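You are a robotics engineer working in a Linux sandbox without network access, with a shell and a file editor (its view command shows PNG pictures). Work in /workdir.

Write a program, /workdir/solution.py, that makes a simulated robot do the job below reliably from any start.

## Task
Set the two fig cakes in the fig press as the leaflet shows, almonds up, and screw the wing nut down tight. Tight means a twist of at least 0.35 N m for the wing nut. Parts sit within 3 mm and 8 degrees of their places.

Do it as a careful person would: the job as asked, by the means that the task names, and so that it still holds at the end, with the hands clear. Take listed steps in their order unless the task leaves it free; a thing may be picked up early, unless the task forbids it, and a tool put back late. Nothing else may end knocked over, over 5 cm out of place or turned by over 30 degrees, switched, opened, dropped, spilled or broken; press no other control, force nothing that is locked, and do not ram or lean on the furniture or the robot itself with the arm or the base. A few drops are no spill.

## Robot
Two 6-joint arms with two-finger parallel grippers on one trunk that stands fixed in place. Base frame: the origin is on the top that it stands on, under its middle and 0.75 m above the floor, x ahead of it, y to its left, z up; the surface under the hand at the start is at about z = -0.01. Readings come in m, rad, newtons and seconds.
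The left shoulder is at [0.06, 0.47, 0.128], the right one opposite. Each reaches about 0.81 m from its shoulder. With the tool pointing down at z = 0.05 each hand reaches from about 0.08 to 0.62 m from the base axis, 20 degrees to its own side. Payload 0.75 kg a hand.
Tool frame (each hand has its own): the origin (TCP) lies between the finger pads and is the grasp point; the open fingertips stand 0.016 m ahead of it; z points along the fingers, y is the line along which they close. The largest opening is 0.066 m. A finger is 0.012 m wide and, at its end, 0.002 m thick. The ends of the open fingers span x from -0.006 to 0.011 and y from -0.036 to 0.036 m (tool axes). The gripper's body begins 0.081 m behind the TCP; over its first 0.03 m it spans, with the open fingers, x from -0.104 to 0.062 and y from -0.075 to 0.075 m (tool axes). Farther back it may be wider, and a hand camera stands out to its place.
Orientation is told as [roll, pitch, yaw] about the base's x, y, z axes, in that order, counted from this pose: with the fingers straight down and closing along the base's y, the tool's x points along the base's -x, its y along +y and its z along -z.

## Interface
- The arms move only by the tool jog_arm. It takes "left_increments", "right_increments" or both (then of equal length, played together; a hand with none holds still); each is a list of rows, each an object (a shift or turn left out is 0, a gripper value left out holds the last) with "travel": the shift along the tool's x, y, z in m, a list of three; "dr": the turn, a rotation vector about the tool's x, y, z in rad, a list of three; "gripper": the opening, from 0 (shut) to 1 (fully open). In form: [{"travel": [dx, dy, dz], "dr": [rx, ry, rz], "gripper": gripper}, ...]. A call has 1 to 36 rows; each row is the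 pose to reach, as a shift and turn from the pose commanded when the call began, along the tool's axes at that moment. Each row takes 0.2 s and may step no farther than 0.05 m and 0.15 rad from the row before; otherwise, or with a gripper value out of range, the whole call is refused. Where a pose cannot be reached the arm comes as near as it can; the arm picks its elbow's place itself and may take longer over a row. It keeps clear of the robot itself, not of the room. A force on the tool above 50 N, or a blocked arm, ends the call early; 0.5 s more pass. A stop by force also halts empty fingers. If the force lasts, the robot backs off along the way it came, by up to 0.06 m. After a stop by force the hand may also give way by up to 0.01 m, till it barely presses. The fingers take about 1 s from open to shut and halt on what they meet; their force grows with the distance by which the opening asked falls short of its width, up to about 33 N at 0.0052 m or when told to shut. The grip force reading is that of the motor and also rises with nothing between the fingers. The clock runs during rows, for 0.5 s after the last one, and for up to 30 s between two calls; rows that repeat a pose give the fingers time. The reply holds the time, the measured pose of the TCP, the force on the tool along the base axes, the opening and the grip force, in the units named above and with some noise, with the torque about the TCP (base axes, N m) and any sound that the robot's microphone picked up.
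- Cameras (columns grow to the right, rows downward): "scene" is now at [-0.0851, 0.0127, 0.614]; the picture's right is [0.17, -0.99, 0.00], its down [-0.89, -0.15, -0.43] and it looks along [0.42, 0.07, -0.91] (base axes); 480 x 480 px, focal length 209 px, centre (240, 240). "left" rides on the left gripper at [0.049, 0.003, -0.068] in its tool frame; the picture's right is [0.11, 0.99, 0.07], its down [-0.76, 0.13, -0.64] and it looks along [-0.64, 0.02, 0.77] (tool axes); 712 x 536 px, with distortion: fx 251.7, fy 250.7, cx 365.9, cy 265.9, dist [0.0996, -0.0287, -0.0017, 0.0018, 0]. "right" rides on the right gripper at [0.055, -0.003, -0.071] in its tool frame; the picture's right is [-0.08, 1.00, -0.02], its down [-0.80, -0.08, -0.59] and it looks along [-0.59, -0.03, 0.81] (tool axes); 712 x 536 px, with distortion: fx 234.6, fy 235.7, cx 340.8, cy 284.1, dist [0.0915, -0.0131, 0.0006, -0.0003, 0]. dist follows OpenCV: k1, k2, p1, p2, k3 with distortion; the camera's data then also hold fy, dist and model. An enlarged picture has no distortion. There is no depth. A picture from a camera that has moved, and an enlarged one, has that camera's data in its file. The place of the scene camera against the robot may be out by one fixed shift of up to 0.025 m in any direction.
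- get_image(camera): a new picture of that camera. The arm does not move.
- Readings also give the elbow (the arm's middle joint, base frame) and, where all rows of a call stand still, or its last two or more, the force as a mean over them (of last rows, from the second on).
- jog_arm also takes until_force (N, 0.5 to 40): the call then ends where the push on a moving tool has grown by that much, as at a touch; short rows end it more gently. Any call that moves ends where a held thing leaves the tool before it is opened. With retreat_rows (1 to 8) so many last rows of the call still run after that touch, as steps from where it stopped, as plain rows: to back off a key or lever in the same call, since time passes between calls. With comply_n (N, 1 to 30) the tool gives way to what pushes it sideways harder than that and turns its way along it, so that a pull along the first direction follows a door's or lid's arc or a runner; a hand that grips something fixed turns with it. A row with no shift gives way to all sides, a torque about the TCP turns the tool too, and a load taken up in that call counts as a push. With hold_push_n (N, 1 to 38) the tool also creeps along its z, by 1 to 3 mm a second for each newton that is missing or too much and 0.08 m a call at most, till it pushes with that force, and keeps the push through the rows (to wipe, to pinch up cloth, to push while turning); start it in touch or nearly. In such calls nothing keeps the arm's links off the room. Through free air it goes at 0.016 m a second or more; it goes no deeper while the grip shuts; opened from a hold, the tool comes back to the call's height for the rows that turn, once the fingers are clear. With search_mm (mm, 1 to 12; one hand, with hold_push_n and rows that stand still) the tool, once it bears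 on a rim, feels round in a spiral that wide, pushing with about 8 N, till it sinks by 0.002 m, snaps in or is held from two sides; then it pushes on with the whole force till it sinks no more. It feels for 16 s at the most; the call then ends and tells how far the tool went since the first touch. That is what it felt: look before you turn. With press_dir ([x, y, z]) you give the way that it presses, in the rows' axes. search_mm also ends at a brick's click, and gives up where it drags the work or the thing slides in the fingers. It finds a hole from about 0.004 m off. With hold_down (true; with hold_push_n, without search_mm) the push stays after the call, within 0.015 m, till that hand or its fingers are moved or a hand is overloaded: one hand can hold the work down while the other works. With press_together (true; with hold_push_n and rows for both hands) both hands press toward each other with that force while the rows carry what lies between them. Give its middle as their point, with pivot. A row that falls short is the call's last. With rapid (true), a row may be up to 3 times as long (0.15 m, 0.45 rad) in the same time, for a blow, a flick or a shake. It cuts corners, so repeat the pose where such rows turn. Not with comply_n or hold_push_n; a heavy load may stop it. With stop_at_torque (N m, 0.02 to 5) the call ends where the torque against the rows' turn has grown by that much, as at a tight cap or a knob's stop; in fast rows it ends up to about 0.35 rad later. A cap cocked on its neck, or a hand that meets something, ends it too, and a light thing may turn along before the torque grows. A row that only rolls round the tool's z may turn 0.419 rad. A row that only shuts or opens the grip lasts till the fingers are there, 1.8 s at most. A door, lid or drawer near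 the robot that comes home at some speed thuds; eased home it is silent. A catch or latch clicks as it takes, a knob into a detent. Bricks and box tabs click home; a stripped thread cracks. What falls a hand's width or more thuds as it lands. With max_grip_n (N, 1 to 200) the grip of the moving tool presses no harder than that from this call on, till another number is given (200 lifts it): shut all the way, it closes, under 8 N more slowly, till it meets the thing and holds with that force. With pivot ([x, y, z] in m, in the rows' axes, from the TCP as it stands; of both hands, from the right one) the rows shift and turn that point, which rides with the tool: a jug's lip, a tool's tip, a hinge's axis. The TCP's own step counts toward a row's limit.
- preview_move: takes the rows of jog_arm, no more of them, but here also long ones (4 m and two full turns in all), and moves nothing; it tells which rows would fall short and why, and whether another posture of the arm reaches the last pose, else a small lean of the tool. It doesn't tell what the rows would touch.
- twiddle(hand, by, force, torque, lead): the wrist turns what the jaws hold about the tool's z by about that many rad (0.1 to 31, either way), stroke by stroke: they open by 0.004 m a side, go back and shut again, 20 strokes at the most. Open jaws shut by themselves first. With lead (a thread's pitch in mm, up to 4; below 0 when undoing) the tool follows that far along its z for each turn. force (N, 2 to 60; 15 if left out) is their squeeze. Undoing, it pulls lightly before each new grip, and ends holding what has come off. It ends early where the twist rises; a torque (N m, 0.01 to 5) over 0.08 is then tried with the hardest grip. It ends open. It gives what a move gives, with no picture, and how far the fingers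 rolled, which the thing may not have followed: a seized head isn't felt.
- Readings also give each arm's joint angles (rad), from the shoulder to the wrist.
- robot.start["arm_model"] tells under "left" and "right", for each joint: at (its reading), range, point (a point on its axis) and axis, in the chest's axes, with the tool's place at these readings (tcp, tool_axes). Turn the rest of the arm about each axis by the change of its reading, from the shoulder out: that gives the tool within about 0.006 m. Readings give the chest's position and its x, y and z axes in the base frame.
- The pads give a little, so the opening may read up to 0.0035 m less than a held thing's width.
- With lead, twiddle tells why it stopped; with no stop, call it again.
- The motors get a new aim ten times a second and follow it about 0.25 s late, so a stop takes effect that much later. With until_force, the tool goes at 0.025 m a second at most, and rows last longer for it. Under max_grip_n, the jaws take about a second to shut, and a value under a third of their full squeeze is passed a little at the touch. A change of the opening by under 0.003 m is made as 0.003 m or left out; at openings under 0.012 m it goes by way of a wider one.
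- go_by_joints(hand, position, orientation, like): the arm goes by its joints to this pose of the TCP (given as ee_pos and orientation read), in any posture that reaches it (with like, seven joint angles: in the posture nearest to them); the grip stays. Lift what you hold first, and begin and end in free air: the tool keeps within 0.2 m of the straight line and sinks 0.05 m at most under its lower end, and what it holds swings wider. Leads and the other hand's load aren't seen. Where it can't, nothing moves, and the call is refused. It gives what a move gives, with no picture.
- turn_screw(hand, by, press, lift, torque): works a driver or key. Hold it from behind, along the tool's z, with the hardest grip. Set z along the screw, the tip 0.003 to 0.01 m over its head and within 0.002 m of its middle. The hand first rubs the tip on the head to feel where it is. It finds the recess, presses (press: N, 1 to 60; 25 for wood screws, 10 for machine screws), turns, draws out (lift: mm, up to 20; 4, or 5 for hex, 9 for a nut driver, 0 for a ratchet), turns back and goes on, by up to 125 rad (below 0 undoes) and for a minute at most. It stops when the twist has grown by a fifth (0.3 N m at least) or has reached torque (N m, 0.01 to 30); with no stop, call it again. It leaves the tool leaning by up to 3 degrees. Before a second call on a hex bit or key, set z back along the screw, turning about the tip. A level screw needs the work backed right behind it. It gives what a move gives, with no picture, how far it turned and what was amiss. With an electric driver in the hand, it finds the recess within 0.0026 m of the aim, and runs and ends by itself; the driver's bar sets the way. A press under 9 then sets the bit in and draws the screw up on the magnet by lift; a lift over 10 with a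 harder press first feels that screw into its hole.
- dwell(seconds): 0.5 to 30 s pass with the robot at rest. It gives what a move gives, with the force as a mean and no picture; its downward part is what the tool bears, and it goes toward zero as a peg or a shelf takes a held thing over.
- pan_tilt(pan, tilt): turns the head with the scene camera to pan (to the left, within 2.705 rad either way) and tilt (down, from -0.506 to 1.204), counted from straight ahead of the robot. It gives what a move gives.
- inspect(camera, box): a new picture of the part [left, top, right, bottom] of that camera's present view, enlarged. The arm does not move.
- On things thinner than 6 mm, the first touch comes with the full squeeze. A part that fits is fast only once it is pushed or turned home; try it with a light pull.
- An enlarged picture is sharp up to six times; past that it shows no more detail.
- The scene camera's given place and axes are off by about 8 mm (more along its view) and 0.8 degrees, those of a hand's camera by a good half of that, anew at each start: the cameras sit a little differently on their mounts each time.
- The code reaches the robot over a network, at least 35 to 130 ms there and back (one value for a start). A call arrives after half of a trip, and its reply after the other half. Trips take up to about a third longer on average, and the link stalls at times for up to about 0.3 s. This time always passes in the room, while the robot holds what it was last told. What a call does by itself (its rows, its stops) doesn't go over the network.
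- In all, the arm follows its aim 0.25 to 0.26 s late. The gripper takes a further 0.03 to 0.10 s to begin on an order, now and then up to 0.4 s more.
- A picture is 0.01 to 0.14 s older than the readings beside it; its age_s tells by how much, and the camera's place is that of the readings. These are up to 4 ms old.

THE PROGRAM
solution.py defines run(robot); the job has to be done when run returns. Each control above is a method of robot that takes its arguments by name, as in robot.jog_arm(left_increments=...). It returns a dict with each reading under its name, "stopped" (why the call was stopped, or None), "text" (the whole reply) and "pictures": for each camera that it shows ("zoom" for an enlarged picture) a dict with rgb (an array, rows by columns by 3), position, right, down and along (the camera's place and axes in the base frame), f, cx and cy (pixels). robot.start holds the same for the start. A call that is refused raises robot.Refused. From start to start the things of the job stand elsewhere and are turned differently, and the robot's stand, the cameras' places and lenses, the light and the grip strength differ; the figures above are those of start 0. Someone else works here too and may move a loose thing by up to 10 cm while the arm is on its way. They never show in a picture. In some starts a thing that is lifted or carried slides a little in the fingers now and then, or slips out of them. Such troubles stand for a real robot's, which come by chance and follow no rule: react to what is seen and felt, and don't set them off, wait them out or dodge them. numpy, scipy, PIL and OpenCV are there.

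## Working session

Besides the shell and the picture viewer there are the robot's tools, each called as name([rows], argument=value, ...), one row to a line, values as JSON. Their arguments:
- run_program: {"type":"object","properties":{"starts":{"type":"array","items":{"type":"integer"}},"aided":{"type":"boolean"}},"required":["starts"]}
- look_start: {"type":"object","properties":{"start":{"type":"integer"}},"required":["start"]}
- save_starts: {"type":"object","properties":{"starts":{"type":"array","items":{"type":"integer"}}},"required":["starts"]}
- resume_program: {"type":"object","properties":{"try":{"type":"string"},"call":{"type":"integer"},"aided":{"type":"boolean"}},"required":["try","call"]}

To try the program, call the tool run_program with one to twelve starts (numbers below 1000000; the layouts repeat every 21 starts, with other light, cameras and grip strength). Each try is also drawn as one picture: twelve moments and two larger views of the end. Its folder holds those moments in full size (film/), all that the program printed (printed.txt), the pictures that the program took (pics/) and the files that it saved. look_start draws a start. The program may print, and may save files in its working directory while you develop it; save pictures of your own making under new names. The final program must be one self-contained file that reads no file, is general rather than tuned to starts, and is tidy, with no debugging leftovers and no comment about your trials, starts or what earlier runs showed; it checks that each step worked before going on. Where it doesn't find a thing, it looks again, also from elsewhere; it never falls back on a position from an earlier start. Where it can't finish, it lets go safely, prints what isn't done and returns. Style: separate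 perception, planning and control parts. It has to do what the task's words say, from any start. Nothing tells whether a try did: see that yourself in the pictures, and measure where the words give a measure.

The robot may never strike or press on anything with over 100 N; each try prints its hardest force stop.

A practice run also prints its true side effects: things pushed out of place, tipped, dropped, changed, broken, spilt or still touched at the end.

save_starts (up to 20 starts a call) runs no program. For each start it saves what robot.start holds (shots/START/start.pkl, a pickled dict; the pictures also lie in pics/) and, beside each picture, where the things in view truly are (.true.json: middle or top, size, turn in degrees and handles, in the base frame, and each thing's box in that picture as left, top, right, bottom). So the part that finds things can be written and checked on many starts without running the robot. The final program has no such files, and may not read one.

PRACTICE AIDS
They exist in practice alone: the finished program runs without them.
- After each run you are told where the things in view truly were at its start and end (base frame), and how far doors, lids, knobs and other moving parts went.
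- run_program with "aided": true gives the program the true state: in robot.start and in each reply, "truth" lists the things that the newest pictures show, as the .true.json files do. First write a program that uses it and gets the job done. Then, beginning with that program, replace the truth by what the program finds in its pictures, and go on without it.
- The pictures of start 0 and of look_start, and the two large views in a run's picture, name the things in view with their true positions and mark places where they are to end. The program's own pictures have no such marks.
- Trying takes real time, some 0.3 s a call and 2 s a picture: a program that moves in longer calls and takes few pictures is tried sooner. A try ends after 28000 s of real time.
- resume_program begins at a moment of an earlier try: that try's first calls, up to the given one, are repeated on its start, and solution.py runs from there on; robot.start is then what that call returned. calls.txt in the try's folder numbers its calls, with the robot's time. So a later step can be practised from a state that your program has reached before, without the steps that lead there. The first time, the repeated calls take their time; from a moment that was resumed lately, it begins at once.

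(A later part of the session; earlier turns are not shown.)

```bash
cd /workdir && cat src/20_views.py src/25_fit.py src/27_search.py
```

```text
# ======================================================================================
# Perception: pictures and self-calibration
# ======================================================================================

class View:
    """A picture with its lens and its camera's pose (x right, y down, z along the view)."""

    def __init__(self, picture, frame=None):
        self.rgb = np.ascontiguousarray(picture["rgb"], dtype=np.uint8)
        self.size = np.array(self.rgb.shape[1::-1])
        self.focal = np.array([picture["f"], picture.get("fy", picture["f"])])
        self.centre = np.array([picture["cx"], picture["cy"]]) - 0.5
        self.dist = np.array(picture.get("dist", np.zeros(5)), float)
        left, _, right = np.linalg.svd(np.stack([picture[k] for k in ("right", "down", "along")], 1))
        self.told = pose(picture["position"], left @ right)
        self.frame = self.told if frame is None else frame
        self.riders = []

    @property
    def eye(self):
        return self.frame[:3, 3]

    @cached_property
    def slopes(self):
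        """How the colours change from pixel to pixel, to the right and downward."""
        light = blur(np.log(self.rgb.astype(np.float32) + 20), 1.0)
        return [cv2.Sobel(light, -1, dx, 1 - dx, scale=1 / 8) for dx in (1, 0)]

    def project(self, points):
        """Pixels of points, and whether they lie in the picture."""
        local = (points - self.eye) @ self.frame[:3, :3]
        flat = local[..., :2] / np.maximum(local[..., 2:], 1e-3)
        seen = local[..., 2] > 0.01
        if self.dist.any():
            x, y = flat[..., 0], flat[..., 1]
            k1, k2, p1, p2 = self.dist[:4]
            rr = np.minimum(x * x + y * y, 2.6)
            seen &= rr < 2.6
            gain = 1 + rr * (k1 + k2 * rr)
            flat = np.stack([x * gain + 2 * p1 * x * y + p2 * (rr + 2 * x * x),
                             y * gain + 2 * p2 * x * y + p1 * (rr + 2 * y * y)], axis=-1)
        pixels = self.centre + self.focal * flat
        return pixels, seen & np.all((pixels > 1) & (pixels < self.size - 2), axis=-1)

    def sample(self, points):
        """Colours at a grid of points, and where they are in the picture."""
        pixels, seen = self.project(points)
        return cv2.remap(self.rgb, pixels.astype(np.float32), None, cv2.INTER_LINEAR), seen


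def meet_level(frame, rays, height):
    """Where rays, given in a camera's frame, meet a level plane."""
    rays = rays @ frame[:3, :3].T
    return frame[:3, 3] + rays * (height - frame[2, 3]) / rays[..., 2:]


def blur(image, sigma):
    return cv2.GaussianBlur(image, (0, 0), sigma)


class TopView:
    """Pictures laid out on a level plane, one cell to the mm; rows run along x."""

    CORNER = np.array([-0.2, -0.65])
    SHAPE = (1000, 1400)
    WAYS = 8

    def __init__(self, views, height):
        self.views, self.height, self.frame = views, height, views[0].frame
        grid = self.points(np.stack(np.indices(self.SHAPE), axis=-1))
        self.rgb = np.zeros(self.SHAPE + (3,), np.uint8)
        self.source = np.zeros(self.SHAPE, np.uint8)
        for number, view in enumerate(views, 1):
            rows, columns = 10 * np.array(np.nonzero(view.project(grid[::10, ::10])[1]))
            if len(rows):
                part = np.s_[max(rows.min() - 20, 0):rows.max() + 20,
                             max(columns.min() - 20, 0):columns.max() + 20]
                colours, seen = view.sample(grid[part])
                self.rgb[part][seen] = colours[seen]
                self.source[part][seen] = number

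    def points(self, cells):
        level = np.full(cells.shape[:-1] + (1,), self.height)
        return np.concatenate([self.CORNER + MM * cells, level], axis=-1)

    def rays(self, cells):
        return carry(inverse(self.frame), self.points(cells))

    @cached_property
    def edges(self):
        """How strong an edge runs through each cell, for each of WAYS directions."""
        light = blur(np.log(self.rgb.astype(np.float32) + 20), 0.8)
        dx, dy = [cv2.Sobel(light, -1, 1 - rows, rows, scale=1 / 8) for rows in (1, 0)]
        cos, sin = np.sum(dy * dy - dx * dx, axis=-1), -2 * np.sum(dx * dy, axis=-1)
        step, way = np.hypot(cos, sin) ** 0.5, np.arctan2(sin, cos) / 2
        seams = cv2.morphologyEx(self.source, cv2.MORPH_GRADIENT, np.ones((7, 7))) > 0
        strength = ~seams * step / (step + 0.04)
        return [strength * np.cos(way - k * np.pi / self.WAYS) ** 8 for k in range(self.WAYS)]


def grain(rgb, usable):
    """The fine pattern of a picture, evened out in brightness and contrast."""
    weight = usable.astype(np.float32)
    light = np.log(rgb.astype(np.float32) + 10).mean(axis=-1)

    def mean(image, sigma):
        return blur(image * weight, sigma) / (blur(weight, sigma) + 1e-4)

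    fine = mean(light, 0.9) - mean(light, 4)
    return weight * fine / np.sqrt(mean(fine * fine, 5) + 0.003 ** 2)


def match_patches(pattern, usable, reference, reach, half):
    """Finds patches of one pattern in another: their cells in both, and each match's sharpness."""
    margin = half + reach
    whole = cv2.blur(usable.astype(np.float32), (2 * half + 1,) * 2) > 0.9
    found = []
    for i, j in margin + 20 * np.argwhere(whole[margin:-margin:20, margin:-margin:20]):
        fit = cv2.matchTemplate(reference[i - margin:i + margin + 1, j - margin:j + margin + 1],
                                pattern[i - half:i + half + 1, j - half:j + half + 1],
                                cv2.TM_CCOEFF_NORMED)
        a, b = np.unravel_index(fit.argmax(), fit.shape)
        if fit[a, b] < 0.3 or min(a, b) == 0 or max(a, b) == 2 * reach:
            continue
        c = fit[a - 1:a + 2, b - 1:b + 2].astype(float)
        mixed = (c[0, 2] + c[2, 0] - c[0, 0] - c[2, 2]) / 4
        bend = np.array([[2 * c[1, 1] - c[0, 1] - c[2, 1], mixed],
                         [mixed, 2 * c[1, 1] - c[1, 0] - c[1, 2]]])
        if np.linalg.eigvalsh(bend)[0] > 1e-3:
            peak = np.linalg.solve(bend, [(c[2, 1] - c[0, 1]) / 2, (c[1, 2] - c[1, 0]) / 2])
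            found.append(((i, j), np.clip(peak, -1, 1) + (i + a - reach, j + b - reach),
                          np.linalg.cholesky(bend / 0.25).T))
    return [np.array(column, float) for column in zip(*found)]


class Calibration:
    """The arms' errors, the cameras' true mounts and the table's height.

    They are fitted so that the table's grain, as the hand cameras see it from several
    postures, falls on the grain that the scene camera sees.
    """

    SCENE_SPREAD = [15 * MM] * 3 + [0.7 * DEG] * 3 + [8 * MM]
    JOINT_SPREAD = [2 * DEG, 0.6 * DEG, 0.6 * DEG, 4 * DEG, 2 * DEG, 2 * DEG]
    FOOT_SPREAD = [2.5 * MM, 2.5 * MM, 1 * MM, 0.4 * DEG, 0.4 * DEG]
    MOUNT_SPREAD = [4 * MM] * 3 + [0.3 * DEG] * 3
    USUAL_TABLE = -0.006

    def __init__(self, arms, scene_views):
        self.arms = arms
        self.spread = np.array(self.SCENE_SPREAD + 2 * (self.JOINT_SPREAD + self.FOOT_SPREAD + self.MOUNT_SPREAD))
        self.errors = np.zeros(len(self.spread))
        self.top = TopView(scene_views, self.USUAL_TABLE)
        self.reference = grain(self.top.rgb, self.top.source > 0)
        self.told_mounts, self.mounts = {}, {}
        self.shots = []
        self.matches = {}

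    @property
    def table(self):
        return self.USUAL_TABLE + self.errors[6]

    @property
    def scene_camera(self):
        return self.top.frame @ pose(self.errors[:3], turn(self.errors[3:6]))

    def _arm_errors(self, hand):
        return self.errors[7:].reshape(2, -1)[HANDS.index(hand)]

    def true_arm(self, hand):
        """The kinematics that lead from the read angles to the tool's true pose."""
        return self.arms[hand].with_errors(*np.split(self._arm_errors(hand)[:11], [6, 9]))

    def mount(self, hand):
        """The hand camera's true pose in the tool's frame."""
        error = self._arm_errors(hand)[11:]
        return self.mounts[hand] @ pose(error[:3], turn(error[3:]))

    def hand_camera(self, hand, angles):
        return self.true_arm(hand).tool(angles) @ self.mount(hand)

    def angles_at(self, hand, view):
        """The read joint angles at a picture; its camera's axes are finer than the readings."""
        return self.arms[hand].solve(view.told @ inverse(self.told_mounts[hand]))

    def add(self, hand, angles, view):
        """Takes in a hand camera's picture; tells whether the table was known again in it."""
        self.told_mounts.setdefault(hand, inverse(self.arms[hand].tool(angles)) @ view.told)
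        self.mounts.setdefault(hand, self.told_mounts[hand])
        self.shots.append((hand, self.angles_at(hand, view), view))
        index = len(self.shots) - 1
        if self.matched(hand) >= 2:
            tries = [(20, 0), (60, 0)]
        else:
            tries = [(60, 0), (60, 5 * DEG), (60, -5 * DEG)]
        if any(self._match(index, reach, 26, 2.5, swing) for reach, swing in tries):
            self._solve()
            if self._match(index, 6, 18, 1.2):
                self._solve()
        return index in self.matches

    def matched(self, hand):
        return sum(self.shots[index][0] == hand for index in self.matches)

    def polish(self):
        """Pins each camera's place by its open fingers, matches all pictures anew, and fits again."""
        fingers = Thing("fingers", hand_shape(OPENING)[:2], pose())
        for number, hand in enumerate(HANDS):
            views = [view for owner, _, view in self.shots if owner == hand][:4]
            for view in views:
                view.frame = self.mount(hand)
            seen = fit(fingers, views, freedom(level=1 * MM, height=1 * MM))
            if seen.quality > 0.3:
                self.mounts[hand] = shifted(self.mount(hand), -seen.position)
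                self._arm_errors(hand)[11:] = 0
                self.spread[7:].reshape(2, -1)[number, 11:14] = 0.15 * MM
        self._solve()
        for index in range(len(self.shots)):
            self._match(index, 5, 18, 0.9)
        self._solve()

    def _match(self, index, reach, half, tolerance, swing=0.0):
        hand, angles, view = self.shots[index]
        frame = self.hand_camera(hand, angles)
        view.frame = pose(frame[:3, 3], about(2, swing) @ frame[:3, :3])
        cells = np.stack(np.indices(np.array(TopView.SHAPE) // 4), axis=-1) * 4 + 1.5
        ground = meet_level(self.scene_camera, self.top.rays(cells), self.table)
        pixels, seen = view.project(ground)
        seen &= unit(view.eye - ground)[..., 2] > 0.55
        size = TopView.SHAPE[::-1]
        laid = cv2.remap(view.rgb, cv2.resize(pixels.astype(np.float32), size), None, cv2.INTER_LINEAR)
        seen = cv2.resize(seen.astype(np.float32), size) > 0.99
        light = laid.max(axis=-1)
        usable = seen & (cv2.erode(light, np.ones((7, 7))) > 0.55 * np.percentile(light[seen], 80))
        self.matches.pop(index, None)
        found = match_patches(grain(laid, usable), usable, self.reference, reach, half)
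        if not found or len(found[0]) < 25:
            return False
        own, known, sharpness = found
        agree = cv2.findHomography(own, known, cv2.RANSAC, tolerance, maxIters=5000)[1][:, 0] > 0
        if agree.sum() < max(25, 0.45 * len(own)):
            return False
        ground = meet_level(self.scene_camera, self.top.rays(own[agree]), self.table)
        self.matches[index] = (carry(inverse(view.frame), ground),
                               self.top.rays(known[agree]), sharpness[agree])
        return True

    def _misses(self, scaled):
        self.errors = scaled * self.spread
        scene, out = self.scene_camera, []
        for index, (own, known, sharpness) in self.matches.items():
            camera = self.hand_camera(*self.shots[index][:2])
            miss = meet_level(camera, own, self.table) - meet_level(scene, known, self.table)
            miss = np.einsum("nij,nj->ni", sharpness, miss[:, :2]).ravel() / (0.3 * MM)
            out.append(0.3 * miss / (1 + miss * miss) ** 0.25)
        return np.concatenate(out + [scaled])

    def _solve(self):
        result = least_squares(self._misses, self.errors / self.spread, max_nfev=40, ftol=1e-5)
        self.errors = result.x * self.spread


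# ======================================================================================
# Perception: fitting a shape to the edges in pictures
# ======================================================================================

def find_edges(view, pixels, normals, reach, most=6):
    """Colour steps across each outline point: their offsets in pixels and strengths, 0 to 1."""
    offsets = np.arange(-int(reach) - 2, int(reach) + 3)
    spots = (pixels[:, None] + offsets[:, None] * normals[:, None]).astype(np.float32)
    dx, dy = [cv2.remap(slope, spots, None, cv2.INTER_LINEAR) for slope in view.slopes]
    nx, ny = normals[:, 0, None, None], normals[:, 1, None, None]
    across = np.linalg.norm(dx * nx + dy * ny, axis=-1)
    along = np.linalg.norm(dy * nx - dx * ny, axis=-1)[:, 1:-1]
    before, here, after = across[:, :-2], across[:, 1:-1], across[:, 2:]
    step = np.maximum(here - 1.5 * along, 0) * (here > before) * (here >= after)
    places = offsets[1:-1] + np.clip(0.5 * (before - after) / (before - 2 * here + after - 1e-9), -1, 1)
    best = np.argsort(-step, axis=1)[:, :most]
    step = np.take_along_axis(step, best, axis=1)
    return np.take_along_axis(places, best, axis=1), step / (step + 0.015)


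def outline_evidence(thing, view, others, reach, spacing):
    """For each outline point in sight: how it moves with the thing, and the edges found near it.

    Moves are a shift, a turn and a growth about the thing's middle. Offsets are in m.
    """
    points, tangents = thing.outline(view.eye, spacing)
    seen = view.project(points)[1]
    for other in others:
        seen &= ~other.hides(points, view.eye)
    for rider in view.riders:
        seen &= ~rider.hides(points, view.eye, 0.8)
    points, tangents = points[seen], tangents[seen]
    if len(points) < 4:
        return None
    pixels = view.project(points)[0]
    flow = (view.project(points[:, None] + 1e-5 * np.eye(3))[0] - pixels[:, None]) / 1e-5
    normals = unit(np.einsum("ni,nij->nj", tangents, flow))[:, ::-1] * (1, -1)
    push = np.einsum("nij,nj->ni", flow, normals)
    pixel = 1 / np.linalg.norm(push, axis=1)
    push, arms = unit(push), points - thing.middle()
    moves = np.column_stack([push, np.cross(arms, push), np.sum(arms * push, axis=1)])
    places, strengths = find_edges(view, pixels, normals, max(reach / np.median(pixel), 3))
    return moves, places * pixel[:, None], strengths, pixel


def moved(thing, step):
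    middle = thing.middle()
    rotation, growth = turn(step[3:6]), 1 + step[6]
    position = middle + step[:3] + growth * rotation @ (thing.position - middle)
    return replace(thing, frame=pose(position, rotation @ thing.frame[:3, :3]),
                   scale=thing.scale * growth)


def best_random_step(moves, places, strengths, home, width, tolerance, rng):
    """Searches, with shrinking random steps, for the step that lays most points on edges."""
    best = np.zeros(moves.shape[1])
    span = np.abs(places).max() + 3 * tolerance
    marks = np.linspace(-span, span, 161)
    for shrink, count in ((1.0, 3000), (0.45, 800), (0.2, 800), (0.1, 400)):
        blurred = tolerance * (0.4 + 1.2 * shrink)
        table = np.max(strengths[..., None] * np.exp(
            -0.5 * ((places[..., None] - marks) / blurred) ** 2), axis=1)
        steps = np.vstack([best, best + width * shrink * rng.normal(size=(count, len(best)))])
        slots = np.clip((steps @ moves.T + span) * (80 / span) + 0.5, 0, 160).astype(int)
        scores = table[np.arange(len(table)), slots].mean(axis=1)
        best = steps[np.argmax(scores - 0.002 * np.sum((steps - home) ** 2, axis=1))]
    return best


def fit(thing, views, freedom, others=(), points=350, in_sight=0.15):
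    """Moves a thing until its outline lies on the pictures' edges.

    Each row of freedom is a likely error of the first guess: a shift, a turn and a growth.
    The quality of the result is the share of its outline that edges bear out.
    """
    rng = np.random.default_rng(0)
    others = [other for other in others if other is not thing]
    spacing = max(len(thing.outline(views[0].eye, 2.0)[0]) * 2.0 / points, 0.5)
    points = len(thing.outline(views[0].eye, spacing)[0])
    doubt = np.linalg.norm(freedom * ([1] * 3 + [0.7 * thing.radius()] * 4), axis=1).max()
    gone, quality = np.zeros(len(freedom)), 0.0
    for width in (1.0, 0.35, 0.12, 0.0, 0.0):
        found = [outline_evidence(thing, view, others, 3 * width * doubt + 1.2 * MM, spacing)
                 for view in views]
        if not any(found):
            return replace(thing, quality=0.0)
        moves, places, strengths, pixel = joined([part for part in found if part])
        moves, step = moves @ freedom.T, np.zeros(len(freedom))
        fine = np.hypot(0.6 * pixel, 0.15 * MM)
        if width:
            tolerance = max(0.3 * width * doubt, np.median(fine))
            step = best_random_step(moves, places, strengths, -gone, width, tolerance, rng)
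        for loose in (2.0, 1.5, 1.0, 1.0) if width < 0.2 else ():
            misses = places - (moves @ step)[:, None]
            support = strengths * np.exp(-0.5 * (misses / (loose * fine[:, None])) ** 2)
            miss = np.take_along_axis(misses, support.argmax(axis=1)[:, None], axis=1)[:, 0]
            weighted = moves.T * support.max(axis=1) / fine ** 2 * 0.3
            step = step + np.linalg.solve(weighted @ moves + np.eye(len(step)),
                                          weighted @ miss - gone - step)
            quality = support.max(axis=1).sum() / max(len(miss), in_sight * points)
        thing, gone = moved(thing, step @ freedom), gone + step
    return replace(thing, quality=quality)


def freedom(level=0.0, height=0.0, tilt=0.0, yaw=0.0, growth=0.0):
    rows = np.diag([level, level, height, tilt, tilt, yaw, growth])
    return rows[rows.any(axis=1)]


def along_sight(thing, camera, length):
    """The freedom of a thing to be nearer to a camera, or farther from it."""
    return np.append(length * unit(thing.middle() - camera[:3, 3]), np.zeros(4))


# ======================================================================================
# Perception: searching the table for a thing
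# ======================================================================================

def spread_edges(top, cells):
    """The top view's edges, widened by so many cells, less what is usual around them."""
    disc = cv2.getStructuringElement(cv2.MORPH_ELLIPSE, (2 * int(cells / 2) + 1,) * 2)
    wide = [blur(cv2.dilate(edges, disc), 0.4 * cells) for edges in top.edges]
    return np.array([edges - 0.7 * cv2.blur(edges, (int(10 * cells),) * 2) for edges in wide])


def likely_places(top, poses, area, stride):
    """Slides a thing, in each of some poses, over an area; the best places, block by block."""
    eye, found = top.frame[:3, 3], []
    edges = spread_edges(top, stride / MM * (eye[2] - top.height) / (eye[2] - poses[0].position[2]))
    lines = [np.arange(low, high, stride) for low, high in np.transpose(area)]
    blocks = [np.array_split(line, len(line) // 64 + 1) for line in lines]
    for xs, ys, thing in itertools.product(*blocks, poses):
        centre = np.array([xs.mean(), ys.mean(), 0])
        points, tangents = thing.outline(eye - centre, 2.2 * stride / MM)
        gain = (eye[2] - top.height) / (eye[2] - points[:, 2:])
        rays = points + centre - eye
        flat = tangents - rays * tangents[:, 2:] / rays[:, 2:]
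        ways = np.round(np.arctan2(flat[:, 1], flat[:, 0]) * top.WAYS / np.pi).astype(int) % top.WAYS
        rows, columns = [
            np.clip((eye[i] + gain * (line + points[:, i, None] - eye[i]) - top.CORNER[i]) / MM + 0.5,
                    0, top.SHAPE[i] - 1).astype(int) for i, line in enumerate((xs, ys))]
        cells = ((ways[:, None] * top.SHAPE[0] + rows) * top.SHAPE[1])[:, :, None] + columns[:, None]
        scores = edges.take(cells).mean(axis=0)
        for _ in range(2):
            i, j = np.unravel_index(scores.argmax(), scores.shape)
            found.append((scores[i, j], thing, (xs[i], ys[j], 0)))
            scores[max(i - 8, 0):i + 9, max(j - 8, 0):j + 9] = -1
    for score, thing, place in sorted(found, key=lambda item: -item[0]):
        yield replace(thing, frame=shifted(thing.frame, place), quality=score)


def overlap(a, b):
    """Whether two things would have to stand in one another."""
    def holds(one, other):
        middle = one.inward(other.middle())
        return any(np.max(solid.planes[0] @ middle - solid.planes[1]) < 1 for solid in one.solids)

    return holds(a, b) or holds(b, a)


def views_of(thing, views):
    points = np.vstack([thing.outline(views[0].eye, 10.0)[0], thing.middle()])
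    return [view for view in views if view.project(points)[1].any()] or views[:1]


def search(top, models, area, known=(), tries=5, growth=0.0, depth=0.0):
    """Looks for any of some models, each resting at x = y = 0, under all turns; best first."""
    radius = models[0].radius()
    stride = max(1.5 * MM, 0.042 * radius + 0.6 * MM)
    poses = []
    for model in models:
        period = PERIODS[model.kind] if abs(model.frame[2, 2]) > 0.99 else 2 * np.pi
        yaws = np.linspace(0, period, int(period * radius / (1.7 * stride)) + 1, endpoint=False)
        poses += [model.at(frame) for frame in pose(rotation=about(2, yaws)) @ model.frame]
    guesses = []
    for guess in likely_places(top, poses, area, stride):
        near = [other for other in guesses if np.linalg.norm(other.middle() - guess.middle()) < radius / 2]
        if not near and not any(overlap(guess, other) for other in known):
            guesses.append(guess)
        if len(guesses) == tries:
            break
    doubt = freedom(level=0.7 * stride, yaw=stride / radius, growth=growth)
    found = [fit(guess, views_of(guess, top.views), np.vstack([doubt, along_sight(guess, top.frame, depth)]),
                 known, points=200, in_sight=0.6) for guess in guesses]
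    return sorted(found, key=lambda thing: -thing.quality)
```

```bash
cd /workdir && cat src/30_world.py src/40_plan.py src/45_leaflet.py
```

```text
# ======================================================================================
# Perception: what stands where
# ======================================================================================

# Turns (axis, angle) that take a part from upright to the other ways in which it can lie.
RESTS = {"mould": [(0, 90)], "cake": [(0, 90), (0, 180)], "bar": [(0, 90)], "spring": [(0, 90)],
         "follower": [(0, 101), (1, 110), (0, 90), (1, 90), (0, 180)], "nut": [(0, 95), (0, 123)]}


def rests(kind):
    return [np.eye(3)] + [about(axis, angle * DEG) for axis, angle in RESTS.get(kind, ())]


def robot_fixtures():
    """The robot's own parts that stand on the table."""
    foot = [box((-160, 106), (-110, 110), (-10, 2)), Drum((108, 0), (108, 22)), Drum((80, 0), (80, 95)),
            Drum((58, 0), (58, 170)), box((-160, 0), (-55, 55), (0, 75))]
    mast = [Drum((52, -10), (52, 50)), extruded([(35, 0), (-130, 600), (-200, 600), (-35, 0)], 1, -35, 35)]
    return [Thing("robot", foot, pose((0.06, y, 0))) for y in 0.47 * SIDES] + [Thing("robot", mast, pose())]


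class World:
    """All that is known of the things on the table."""

    AREA = np.array([(-0.08, -0.55), (0.64, 0.6)])
    LEAFLET_AREA = np.array([(0.2, -0.6), (0.75, 0.7)])
    SEEN = 0.4

    def __init__(self, table):
        self.table, self.scale = table, 1.0
        self.fixed = robot_fixtures()
        self.loose = []
        self.press = []
        self.ground = [thing.position for thing in self.fixed]

    @property
    def things(self):
        return self.fixed + self.loose + self.press

    @property
    def base(self):
        return self.press[0]

    def resting(self, kind, rotation=np.eye(3), level=0.0, scale=None):
        """A thing at x = y = 0 whose lowest point is so many of its mm over the table."""
        thing = Thing(kind, SHAPES[kind], pose(rotation=rotation), scale or self.scale)
        lift = self.table + level * thing.scale * MM - thing.corners()[:, 2].min()
        return thing.at(raised(thing.frame, lift))

    def _of_unknown_size(self, kind, top, area):
        models = [self.resting(kind, scale=scale) for scale in (0.93, 0.98, 1.03, 1.08)]
        return search(top, models, area, self.things, growth=0.02)[0]

    def find_leaflet(self, whole_view):
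        leaflet = self._of_unknown_size("leaflet", TopView([whole_view], 0.3), self.LEAFLET_AREA)
        if leaflet.quality > 0.3:
            self.fixed.append(leaflet)

    def find_base(self, top):
        base = self._of_unknown_size("base", top, self.AREA)
        if base.quality > self.SEEN:
            self.press, self.scale = [base], base.scale
            self.ground += list(base.corners())

    def find_parts(self, top, kind, count, area, rotations, level):
        models = [self.resting(kind, rotation, level) for rotation in rotations]
        found = search(top, models, area, self.things, tries=count + 3, depth=4 * MM)
        for thing in found:
            if count and thing.quality > self.SEEN and not any(overlap(thing, t) for t in self.loose):
                self.loose.append(thing)
                self.ground += list(thing.corners())
                count -= 1

    def find_board(self, top, kind, carries):
        places = [thing.position[:2] for thing in self.loose if thing.kind in carries]
        if places:
            area = np.median(places, axis=0) - 0.05 * SIDES[:, None]
            self.fixed.append(self._of_unknown_size(kind, top, area))

    def move_press(self, base):
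        """Takes in a new pose of the base, which carries all that is on it."""
        step = base.frame @ inverse(self.base.frame)
        for thing in self.press:
            thing.frame = step @ thing.frame


# ======================================================================================
# Planning
# ======================================================================================

def skin(solids, spacing):
    """Points, in m, along the edges and just under the faces of solids drawn in mm."""
    points = []
    for solid in solids:
        lines = [np.linspace(low, high, int((high - low) / spacing) + 2)
                 for low, high in zip(solid.corners.min(axis=0), solid.corners.max(axis=0))]
        grid = np.stack(np.meshgrid(*lines), axis=-1).reshape(-1, 3)
        points += [grid[np.abs(solid.distance(grid)) < 0.15 * spacing], solid.corners]
    return MM * np.vstack(points)


BODY_POINTS = skin(HAND_BODY + [HAND_CAMERA], 9)


def hand_points(width):
    lines = [line for finger in hand_shape(width)[:4] for line in finger.lines]
    tips = np.vstack([finger.corners[:4] for finger in hand_shape(width + 3 * MM)[:2]])
    return np.vstack([MM * tips, MM * dotted(lines, 7)[0], BODY_POINTS])


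class Relief:
    """A height map of the table, against which the hand and its load are kept clear.

    Ground far from everything that was seen counts as taken up by unknown things.
    """

    CELL, CORNER, SHAPE = 2 * MM, np.array([-0.3, -0.85]), (600, 850)
    MARGINS = np.array([2, 5, 9, 14, 22]) * MM
    UNKNOWN_HEIGHT, KNOWN_BORDER = 0.17, 0.085

    def __init__(self, world, without=None):
        self.table = world.table
        hull = cv2.convexHull(self._cells(np.array(world.ground))[:, ::-1].astype(np.int32))
        away = cv2.distanceTransform(cv2.fillConvexPoly(np.ones(self.SHAPE, np.uint8), hull, 0),
                                     cv2.DIST_L2, 3) * self.CELL
        self.heights = (world.table + self.UNKNOWN_HEIGHT * (away > self.KNOWN_BORDER)).astype(np.float32)
        for thing in world.things:
            for solid in thing.solids if thing is not without else ():
                self._draw(thing, solid)
        if without is not None:
            foot = without.corners()[:, 2].min()
            self.heights[np.abs(self.heights - foot) < 5 * MM] = foot
        self.widened = [cv2.dilate(self.heights, cv2.getStructuringElement(
            cv2.MORPH_ELLIPSE, (2 * round(margin / self.CELL) + 1,) * 2)) for margin in self.MARGINS]

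    def _cells(self, points):
        return np.clip((points[..., :2] - self.CORNER) / self.CELL + 0.5,
                       0, np.array(self.SHAPE) - 1).astype(int)

    def _draw(self, thing, solid):
        cells = self._cells(thing.outward(solid.corners))
        part = tuple(slice(low, high + 1) for low, high in zip(cells.min(axis=0), cells.max(axis=0)))
        places = self.CORNER + self.CELL * np.mgrid[part].reshape(2, -1).T
        below = np.insert(places, 2, -0.2, axis=1)
        enter, leave = solid.span(thing.inward(below), thing.inward(below + UP), 0.0)
        tops = np.where(leave > enter, leave - 0.2, -1).reshape(self.heights[part].shape)
        self.heights[part] = np.maximum(self.heights[part], tops)

    def under(self, points, level=0):
        """The greatest height within one of the margins of each point."""
        return self.widened[level].take(self._cells(points) @ (self.SHAPE[1], 1))

    def lifts(self, tools, points, levels=range(len(MARGINS))):
        """How far each tool pose has to rise to keep each margin; fingertips may come close."""
        spots = carry(tools, points)
        cells = self._cells(spots) @ (self.SHAPE[1], 1)
        share = np.clip((FINGER_TIP[-1] * MM - points[:, 2]) / 0.08, 0.02, 1)
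        return np.array([(self.widened[level].take(cells) + self.MARGINS[level] * share
                          - spots[..., 2]).max(axis=-1) for level in levels])

    def travel_lift(self, tools, points, gap=18 * MM):
        spots = carry(tools, points)
        return (self.under(spots, -1) + gap - spots[..., 2]).max(axis=-1, initial=0)


@dataclass
class Hold:
    """Where the pads take a part (mm), along which of its axes they close, and on what width."""

    point: tuple
    axis: int
    width: float
    cost: float = 0.0


HOLDS = {
    "mould": [Hold((0, 0, 34), 0, 58.8)],
    "cake": [Hold((0, 0, 21), 0, 50), Hold((0, 0, 14), 0, 50, 1.5)],
    "follower": [Hold((0, 0, 35), 1, 39.8), Hold((0, 0, 28), 0, 30, 0.3)],
    "bar": [Hold((0, 0, 11), 1, 20), Hold((0, 0, 9), 2, 18, 1.0),
            *[Hold((x, 0, 11), 1, 20, 1.5) for x in 18 * SIDES]],
    "spring": [Hold((0, 0, 20), 0, 17.4)],
    "washer": [Hold((0, 0, 2), 0, 26), Hold((0, 0, 6.9), 0, 26, 0.5), Hold((0, 0, 8), 0, 26, 1.2)],
    "nut": [Hold((0, 0, 9), 1, 20)],
}
PAD = np.array([2.5, 0, 10]) * MM
ALIKE_UPSIDE_DOWN = ("mould", "bar", "spring", "washer")


@dataclass
class Grasp:
    frame: np.ndarray
    width: float
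    cost: float = 0.0

    @property
    def opening(self):
        return min(self.width + 12 * MM, OPENING)


@dataclass
class Seat:
    """Where a part is to go: its pose, the height over it at which the part first meets what
    guides it, and the greatest height from which it may be let go."""

    frame: np.ndarray
    entry: float = 0.0
    drop: float = 0.0
    plumb: bool = False


@dataclass
class Move:
    cost: float
    hand: str = None
    grasp: Grasp = None
    seat: Seat = None


def grasps_of(thing):
    return [Grasp(pose(np.multiply(hold.point, thing.scale * MM),
                       closing[hold.axis] @ about(1, lean * DEG) @ TOOL_DOWN) @ pose(-PAD),
                  hold.width * thing.scale * MM, hold.cost)
            for closing in [(about(2, np.pi / 2), np.eye(3), about(0, np.pi / 2))]
            for hold in HOLDS[thing.kind] for lean in (*range(-40, 41, 10), *np.outer(
                SIDES, (50, 65, 80, 95, 110, 130, 145)).ravel())]


def twins(kind):
    """The motions, in a part's own frame, after which it fills the same space."""
    step = 180 if PERIODS[kind] == np.pi else 15
    turns = pose(rotation=about(2, np.arange(0, 360, step) * DEG))
    if kind not in ALIKE_UPSIDE_DOWN:
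        return turns
    flip = pose((0, 0, SHAPES[kind][0].corners[:, 2].max() * MM), about(0, np.pi))
    return np.concatenate([turns, turns @ flip])


def reach_cost(kin, tools):
    """Grows as the arm is stretched out or nears a limit; infinite where it does not reach."""
    q = kin.solve(tools)
    spare = kin.spare(q)
    cost = 4 * np.maximum(1.1 - q[..., 2], 0) ** 2 + 8 * np.maximum(0.35 - spare, 0) ** 2
    return np.where((spare > 0.08) & (q[..., 2] > 0.3) & (q[..., 4] > 0.3), cost, np.inf)


class Planner:
    """Chooses the hand, the grasp and, where one move will not do, a place to set a part down."""

    TIGHTNESS_COSTS = np.array([5.0, 2.2, 1.0, 0.35, 0.0])
    HOVER, RELAY_COST = 0.035, 2.0

    def __init__(self, world, arms, thing):
        self.world, self.arms, self.thing = world, arms, thing
        self.relief = Relief(world, without=thing)
        self.twins = twins(thing.kind)
        self.twins[:, :3, 3] *= thing.scale

    def rate(self, seat, grasp):
        """For a part at a seat: the tool's poses, and each hand's costs for them."""
        tools = seat.frame @ self.twins @ grasp.frame
        lean = np.arccos(np.clip(-tools[:, 2, 2], -1, 1))
        cost = np.where(lean < (8 if seat.plumb else 62) * DEG, (lean / (32 * DEG)) ** 2, np.inf)
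        costs = np.array([cost + np.maximum(reach_cost(kin, tools),
                                            reach_cost(kin, raised(tools, seat.entry + self.HOVER)))
                          + 0.02 * np.abs(np.nan_to_num(kin.solve(tools)[:, 5]))
                          for kin in map(self.arms.get, HANDS)])
        some = np.isfinite(costs).any(axis=0)
        if some.any():
            lifts = np.maximum(self.relief.lifts(tools[some], hand_points(grasp.opening)), 0)
            options = np.where(lifts <= seat.drop, self.TIGHTNESS_COSTS[:, None] + 20 * lifts, np.inf)
            costs[:, some] += options.min(axis=0)
            tools[some] = raised(tools[some], np.choose(options.argmin(axis=0), lifts))
        return tools, costs

    def best_tool(self, hand, seat, grasp):
        """The best pose of a hand to leave the part at a seat."""
        tools, costs = self.rate(seat, grasp)
        costs = costs[HANDS.index(hand)]
        if np.isinf(costs.min()):
            raise Trouble(f"the {self.thing.kind} cannot be set down as it is held")
        return tools[costs.argmin()]

    def _table(self, seat, grasps):
        """Costs by grasp, hand and twin."""
        return np.array([self.rate(seat, grasp)[1] + grasp.cost / 2 for grasp in grasps])

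    def _best(self, grasps, taking, putting, seat):
        costs = taking.min(axis=2) + putting.min(axis=2)
        index, hand = np.unravel_index(costs.argmin(), costs.shape)
        twin = self.twins[taking[index, hand].argmin()]
        return Move(costs.min(), HANDS[hand], replace(grasps[index], frame=twin @ grasps[index].frame), seat)

    def _free_places(self, rotation, near, count):
        """Free places on the bare table, by how near they are to the farthest of some points."""
        model = self.world.resting(self.thing.kind, rotation)
        round_ = PERIODS[model.kind] != np.pi and abs(rotation[2, 2]) > 0.99
        yaws = np.arange(0, 1 if round_ else 180 if rotation[2, 2] > 0.99 else 360, 20) * DEG
        spots = np.mgrid[0.06:0.5:0.012, -0.3:0.3:0.012, 0:1].reshape(3, -1).T
        frames = (pose(spots[:, None], about(2, yaws)) @ model.frame).reshape(-1, 4, 4)
        outline = carry(frames, skin(model.solids, 12)[::2] * model.scale)
        crowded = [self.relief.under(outline, level).max(axis=1) > self.world.table + 5.5 * MM
                   for level in (2, 4)]
        far = np.linalg.norm(frames[:, None, :2, 3] - np.array(near)[:, :2], axis=-1).max(axis=1)
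        far = np.where(crowded[0], np.inf, far + 0.03 * crowded[1])
        for _ in range(count):
            best = frames[far.argmin()]
            if np.isfinite(far.min()):
                yield Seat(best, drop=7 * MM if model.kind == "washer" else 1 * MM)
            far[np.linalg.norm((frames - best)[:, :3] * (0.03, 0.03, 0.03, 1), axis=(1, 2)) < 0.025] = np.inf

    def next_move(self, seat, hands=HANDS):
        """The best move of the part to its seat, or else toward it, by one of some hands."""
        grasps = grasps_of(self.thing)
        taking = self._table(Seat(self.thing.frame), grasps)
        taking[:, [hand not in hands for hand in HANDS]] = np.inf
        putting = self._table(seat, grasps)
        moves = [self._best(grasps, taking, putting, seat)]
        if moves[0].cost > taking.min() + putting.min() + self.RELAY_COST:
            tilt = min(map(tilt_of, self.thing.frame @ self.twins))
            shoulders = [kin.shoulder for kin in self.arms.values()]
            for rotation in rests(self.thing.kind)[:1 if tilt < 2.4 else 2]:
                places = [*self._free_places(rotation, shoulders, 24),
                          *self._free_places(rotation, [self.thing.position], 12 * (tilt > 0.5))]
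                for place in places:
                    there = self._table(place, grasps)
                    move = self._best(grasps, taking, there, place)
                    if place.drop > 1 * MM:
                        there = self._table(Seat(place.frame), grasps)
                    onward = self._best(grasps, there, putting, None).cost
                    move.cost += self.RELAY_COST + (min(onward, 15) if tilt > 0.5 else onward)
                    moves.append(move)
        best = min(moves, key=lambda move: move.cost)
        if np.isinf(best.cost):
            raise Trouble(f"there is no way to move the {self.thing.kind}")
        return best


def route(kin, start, target, relief, points):
    """Joint angles along which the hand and its load pass clear of everything to a pose,
    or to the lowest clear place over it."""
    shares = np.linspace(0, 1, 41)
    direct = kin.tool(start + shares[:, None] * (kin.solve(target) - start))
    outward = unit((direct[:, :3, 3] - kin.shoulder) * (1, 1, 0))
    best, least = None, np.inf
    for bulge in (0, -0.04, -0.09, -0.15, -0.22, 0.05, 0.1) if not np.isnan(direct).any() else ():
        tools = shifted(direct, bulge * np.sin(np.pi * shares)[:, None] * outward)
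        lifts = relief.travel_lift(tools, points)
        along = np.cumsum(np.linalg.norm(np.diff(tools[:, :3, 3], axis=0, prepend=tools[:1, :3, 3]), axis=1)
                          + 1 * MM)
        lifts = np.max(lifts - 1.2 * np.maximum(np.abs(along - along[:, None]) - 0.01, 0), axis=1)
        last = relief.travel_lift(target, points)
        tools = np.concatenate([raised(tools[0], np.linspace(0, lifts[0], 5)), raised(tools, lifts),
                                raised(target, np.linspace(lifts[-1], last, 5))])
        path = kin.solve(tools)
        length = np.linalg.norm(np.diff(tools[:, :3, 3], axis=0) * (1, 1, 2), axis=1).sum()
        if kin.spare(path).min() > 0.02 and path[:, 2].min() > 0.2 and length < least:
            best, least = path[1:], length
    if best is None:
        raise Trouble("there is no clear way for the arm")
    return best


def viewpoints(kin, tool, camera, thing, riders, others, relief, points):
    """Two clear poses near a tool pose from which its camera sees a thing well, at an angle.

    The camera is given in the tool's frame, as are the riders: the hand and its load.
    """
    tools = shifted(tool, np.mgrid[-0.075:0.08:0.025, -0.075:0.08:0.025, 0:1].reshape(3, -1).T)
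    tools = raised(tools, relief.travel_lift(tools, points))
    tools = tools[np.isfinite(reach_cost(kin, tools))]
    if len(tools) < 2:
        raise Trouble(f"there is no place from which to look at the {thing.kind}")
    eyes, scores = (tools @ camera.frame)[:, :3, 3], []
    for option, eye in zip(tools, eyes):
        outline = thing.outline(eye, thing.radius() / MM / 6)[0]
        local = carry(inverse(option), outline)
        pixels, seen = camera.project(local)
        seen &= np.all((pixels > 25) & (pixels < camera.size - 25), axis=1)
        for rider in riders:
            seen &= ~rider.hides(local, camera.eye, 4.0)
        for other in others:
            seen &= ~other.hides(outline, eye)
        detour = np.linalg.norm((option - tool)[:2, 3])
        scores.append(seen.mean() ** 2 / (np.linalg.norm(eye - thing.middle()) + 0.5 * detour))
    sights = unit(eyes - thing.middle())
    angles = np.minimum(np.linalg.norm(sights - sights[:, None], axis=-1), 0.45)
    pair = np.unravel_index(np.argmax(np.outer(scores, scores) * angles), angles.shape)
    return sorted(tools[list(pair)], key=lambda option: -np.linalg.norm((option - tool)[:3, 3]))


# The leaflet's steps: each part, its places along the base and its height there, the height at
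# which it first meets what guides it (all in mm), and how far it may drop into its place.
STEPS = [("mould", (BOSS_X, -BOSS_X), PLATE_TOP, BOSS_TOP, 0),
         ("cake", (BOSS_X, -BOSS_X), BOSS_TOP, 72, 34),
         ("follower", (BOSS_X, -BOSS_X), 60, 72, 0),
         ("bar", (0,), 92, STUD_TOP, 0),
         ("spring", (0,), 110, STUD_TOP, 15),
         ("washer", (0,), 140, STUD_TOP, 10),
         ("nut", (0,), 145, STUD_TOP, 0)]


def seat_on(base, step, x):
    kind, _, height, entry, drop = step
    size = base.scale * MM
    return Seat(base.frame @ pose((x * size, 0, height * size)), (entry - height) * size, drop * size,
                plumb=kind == "nut")
```

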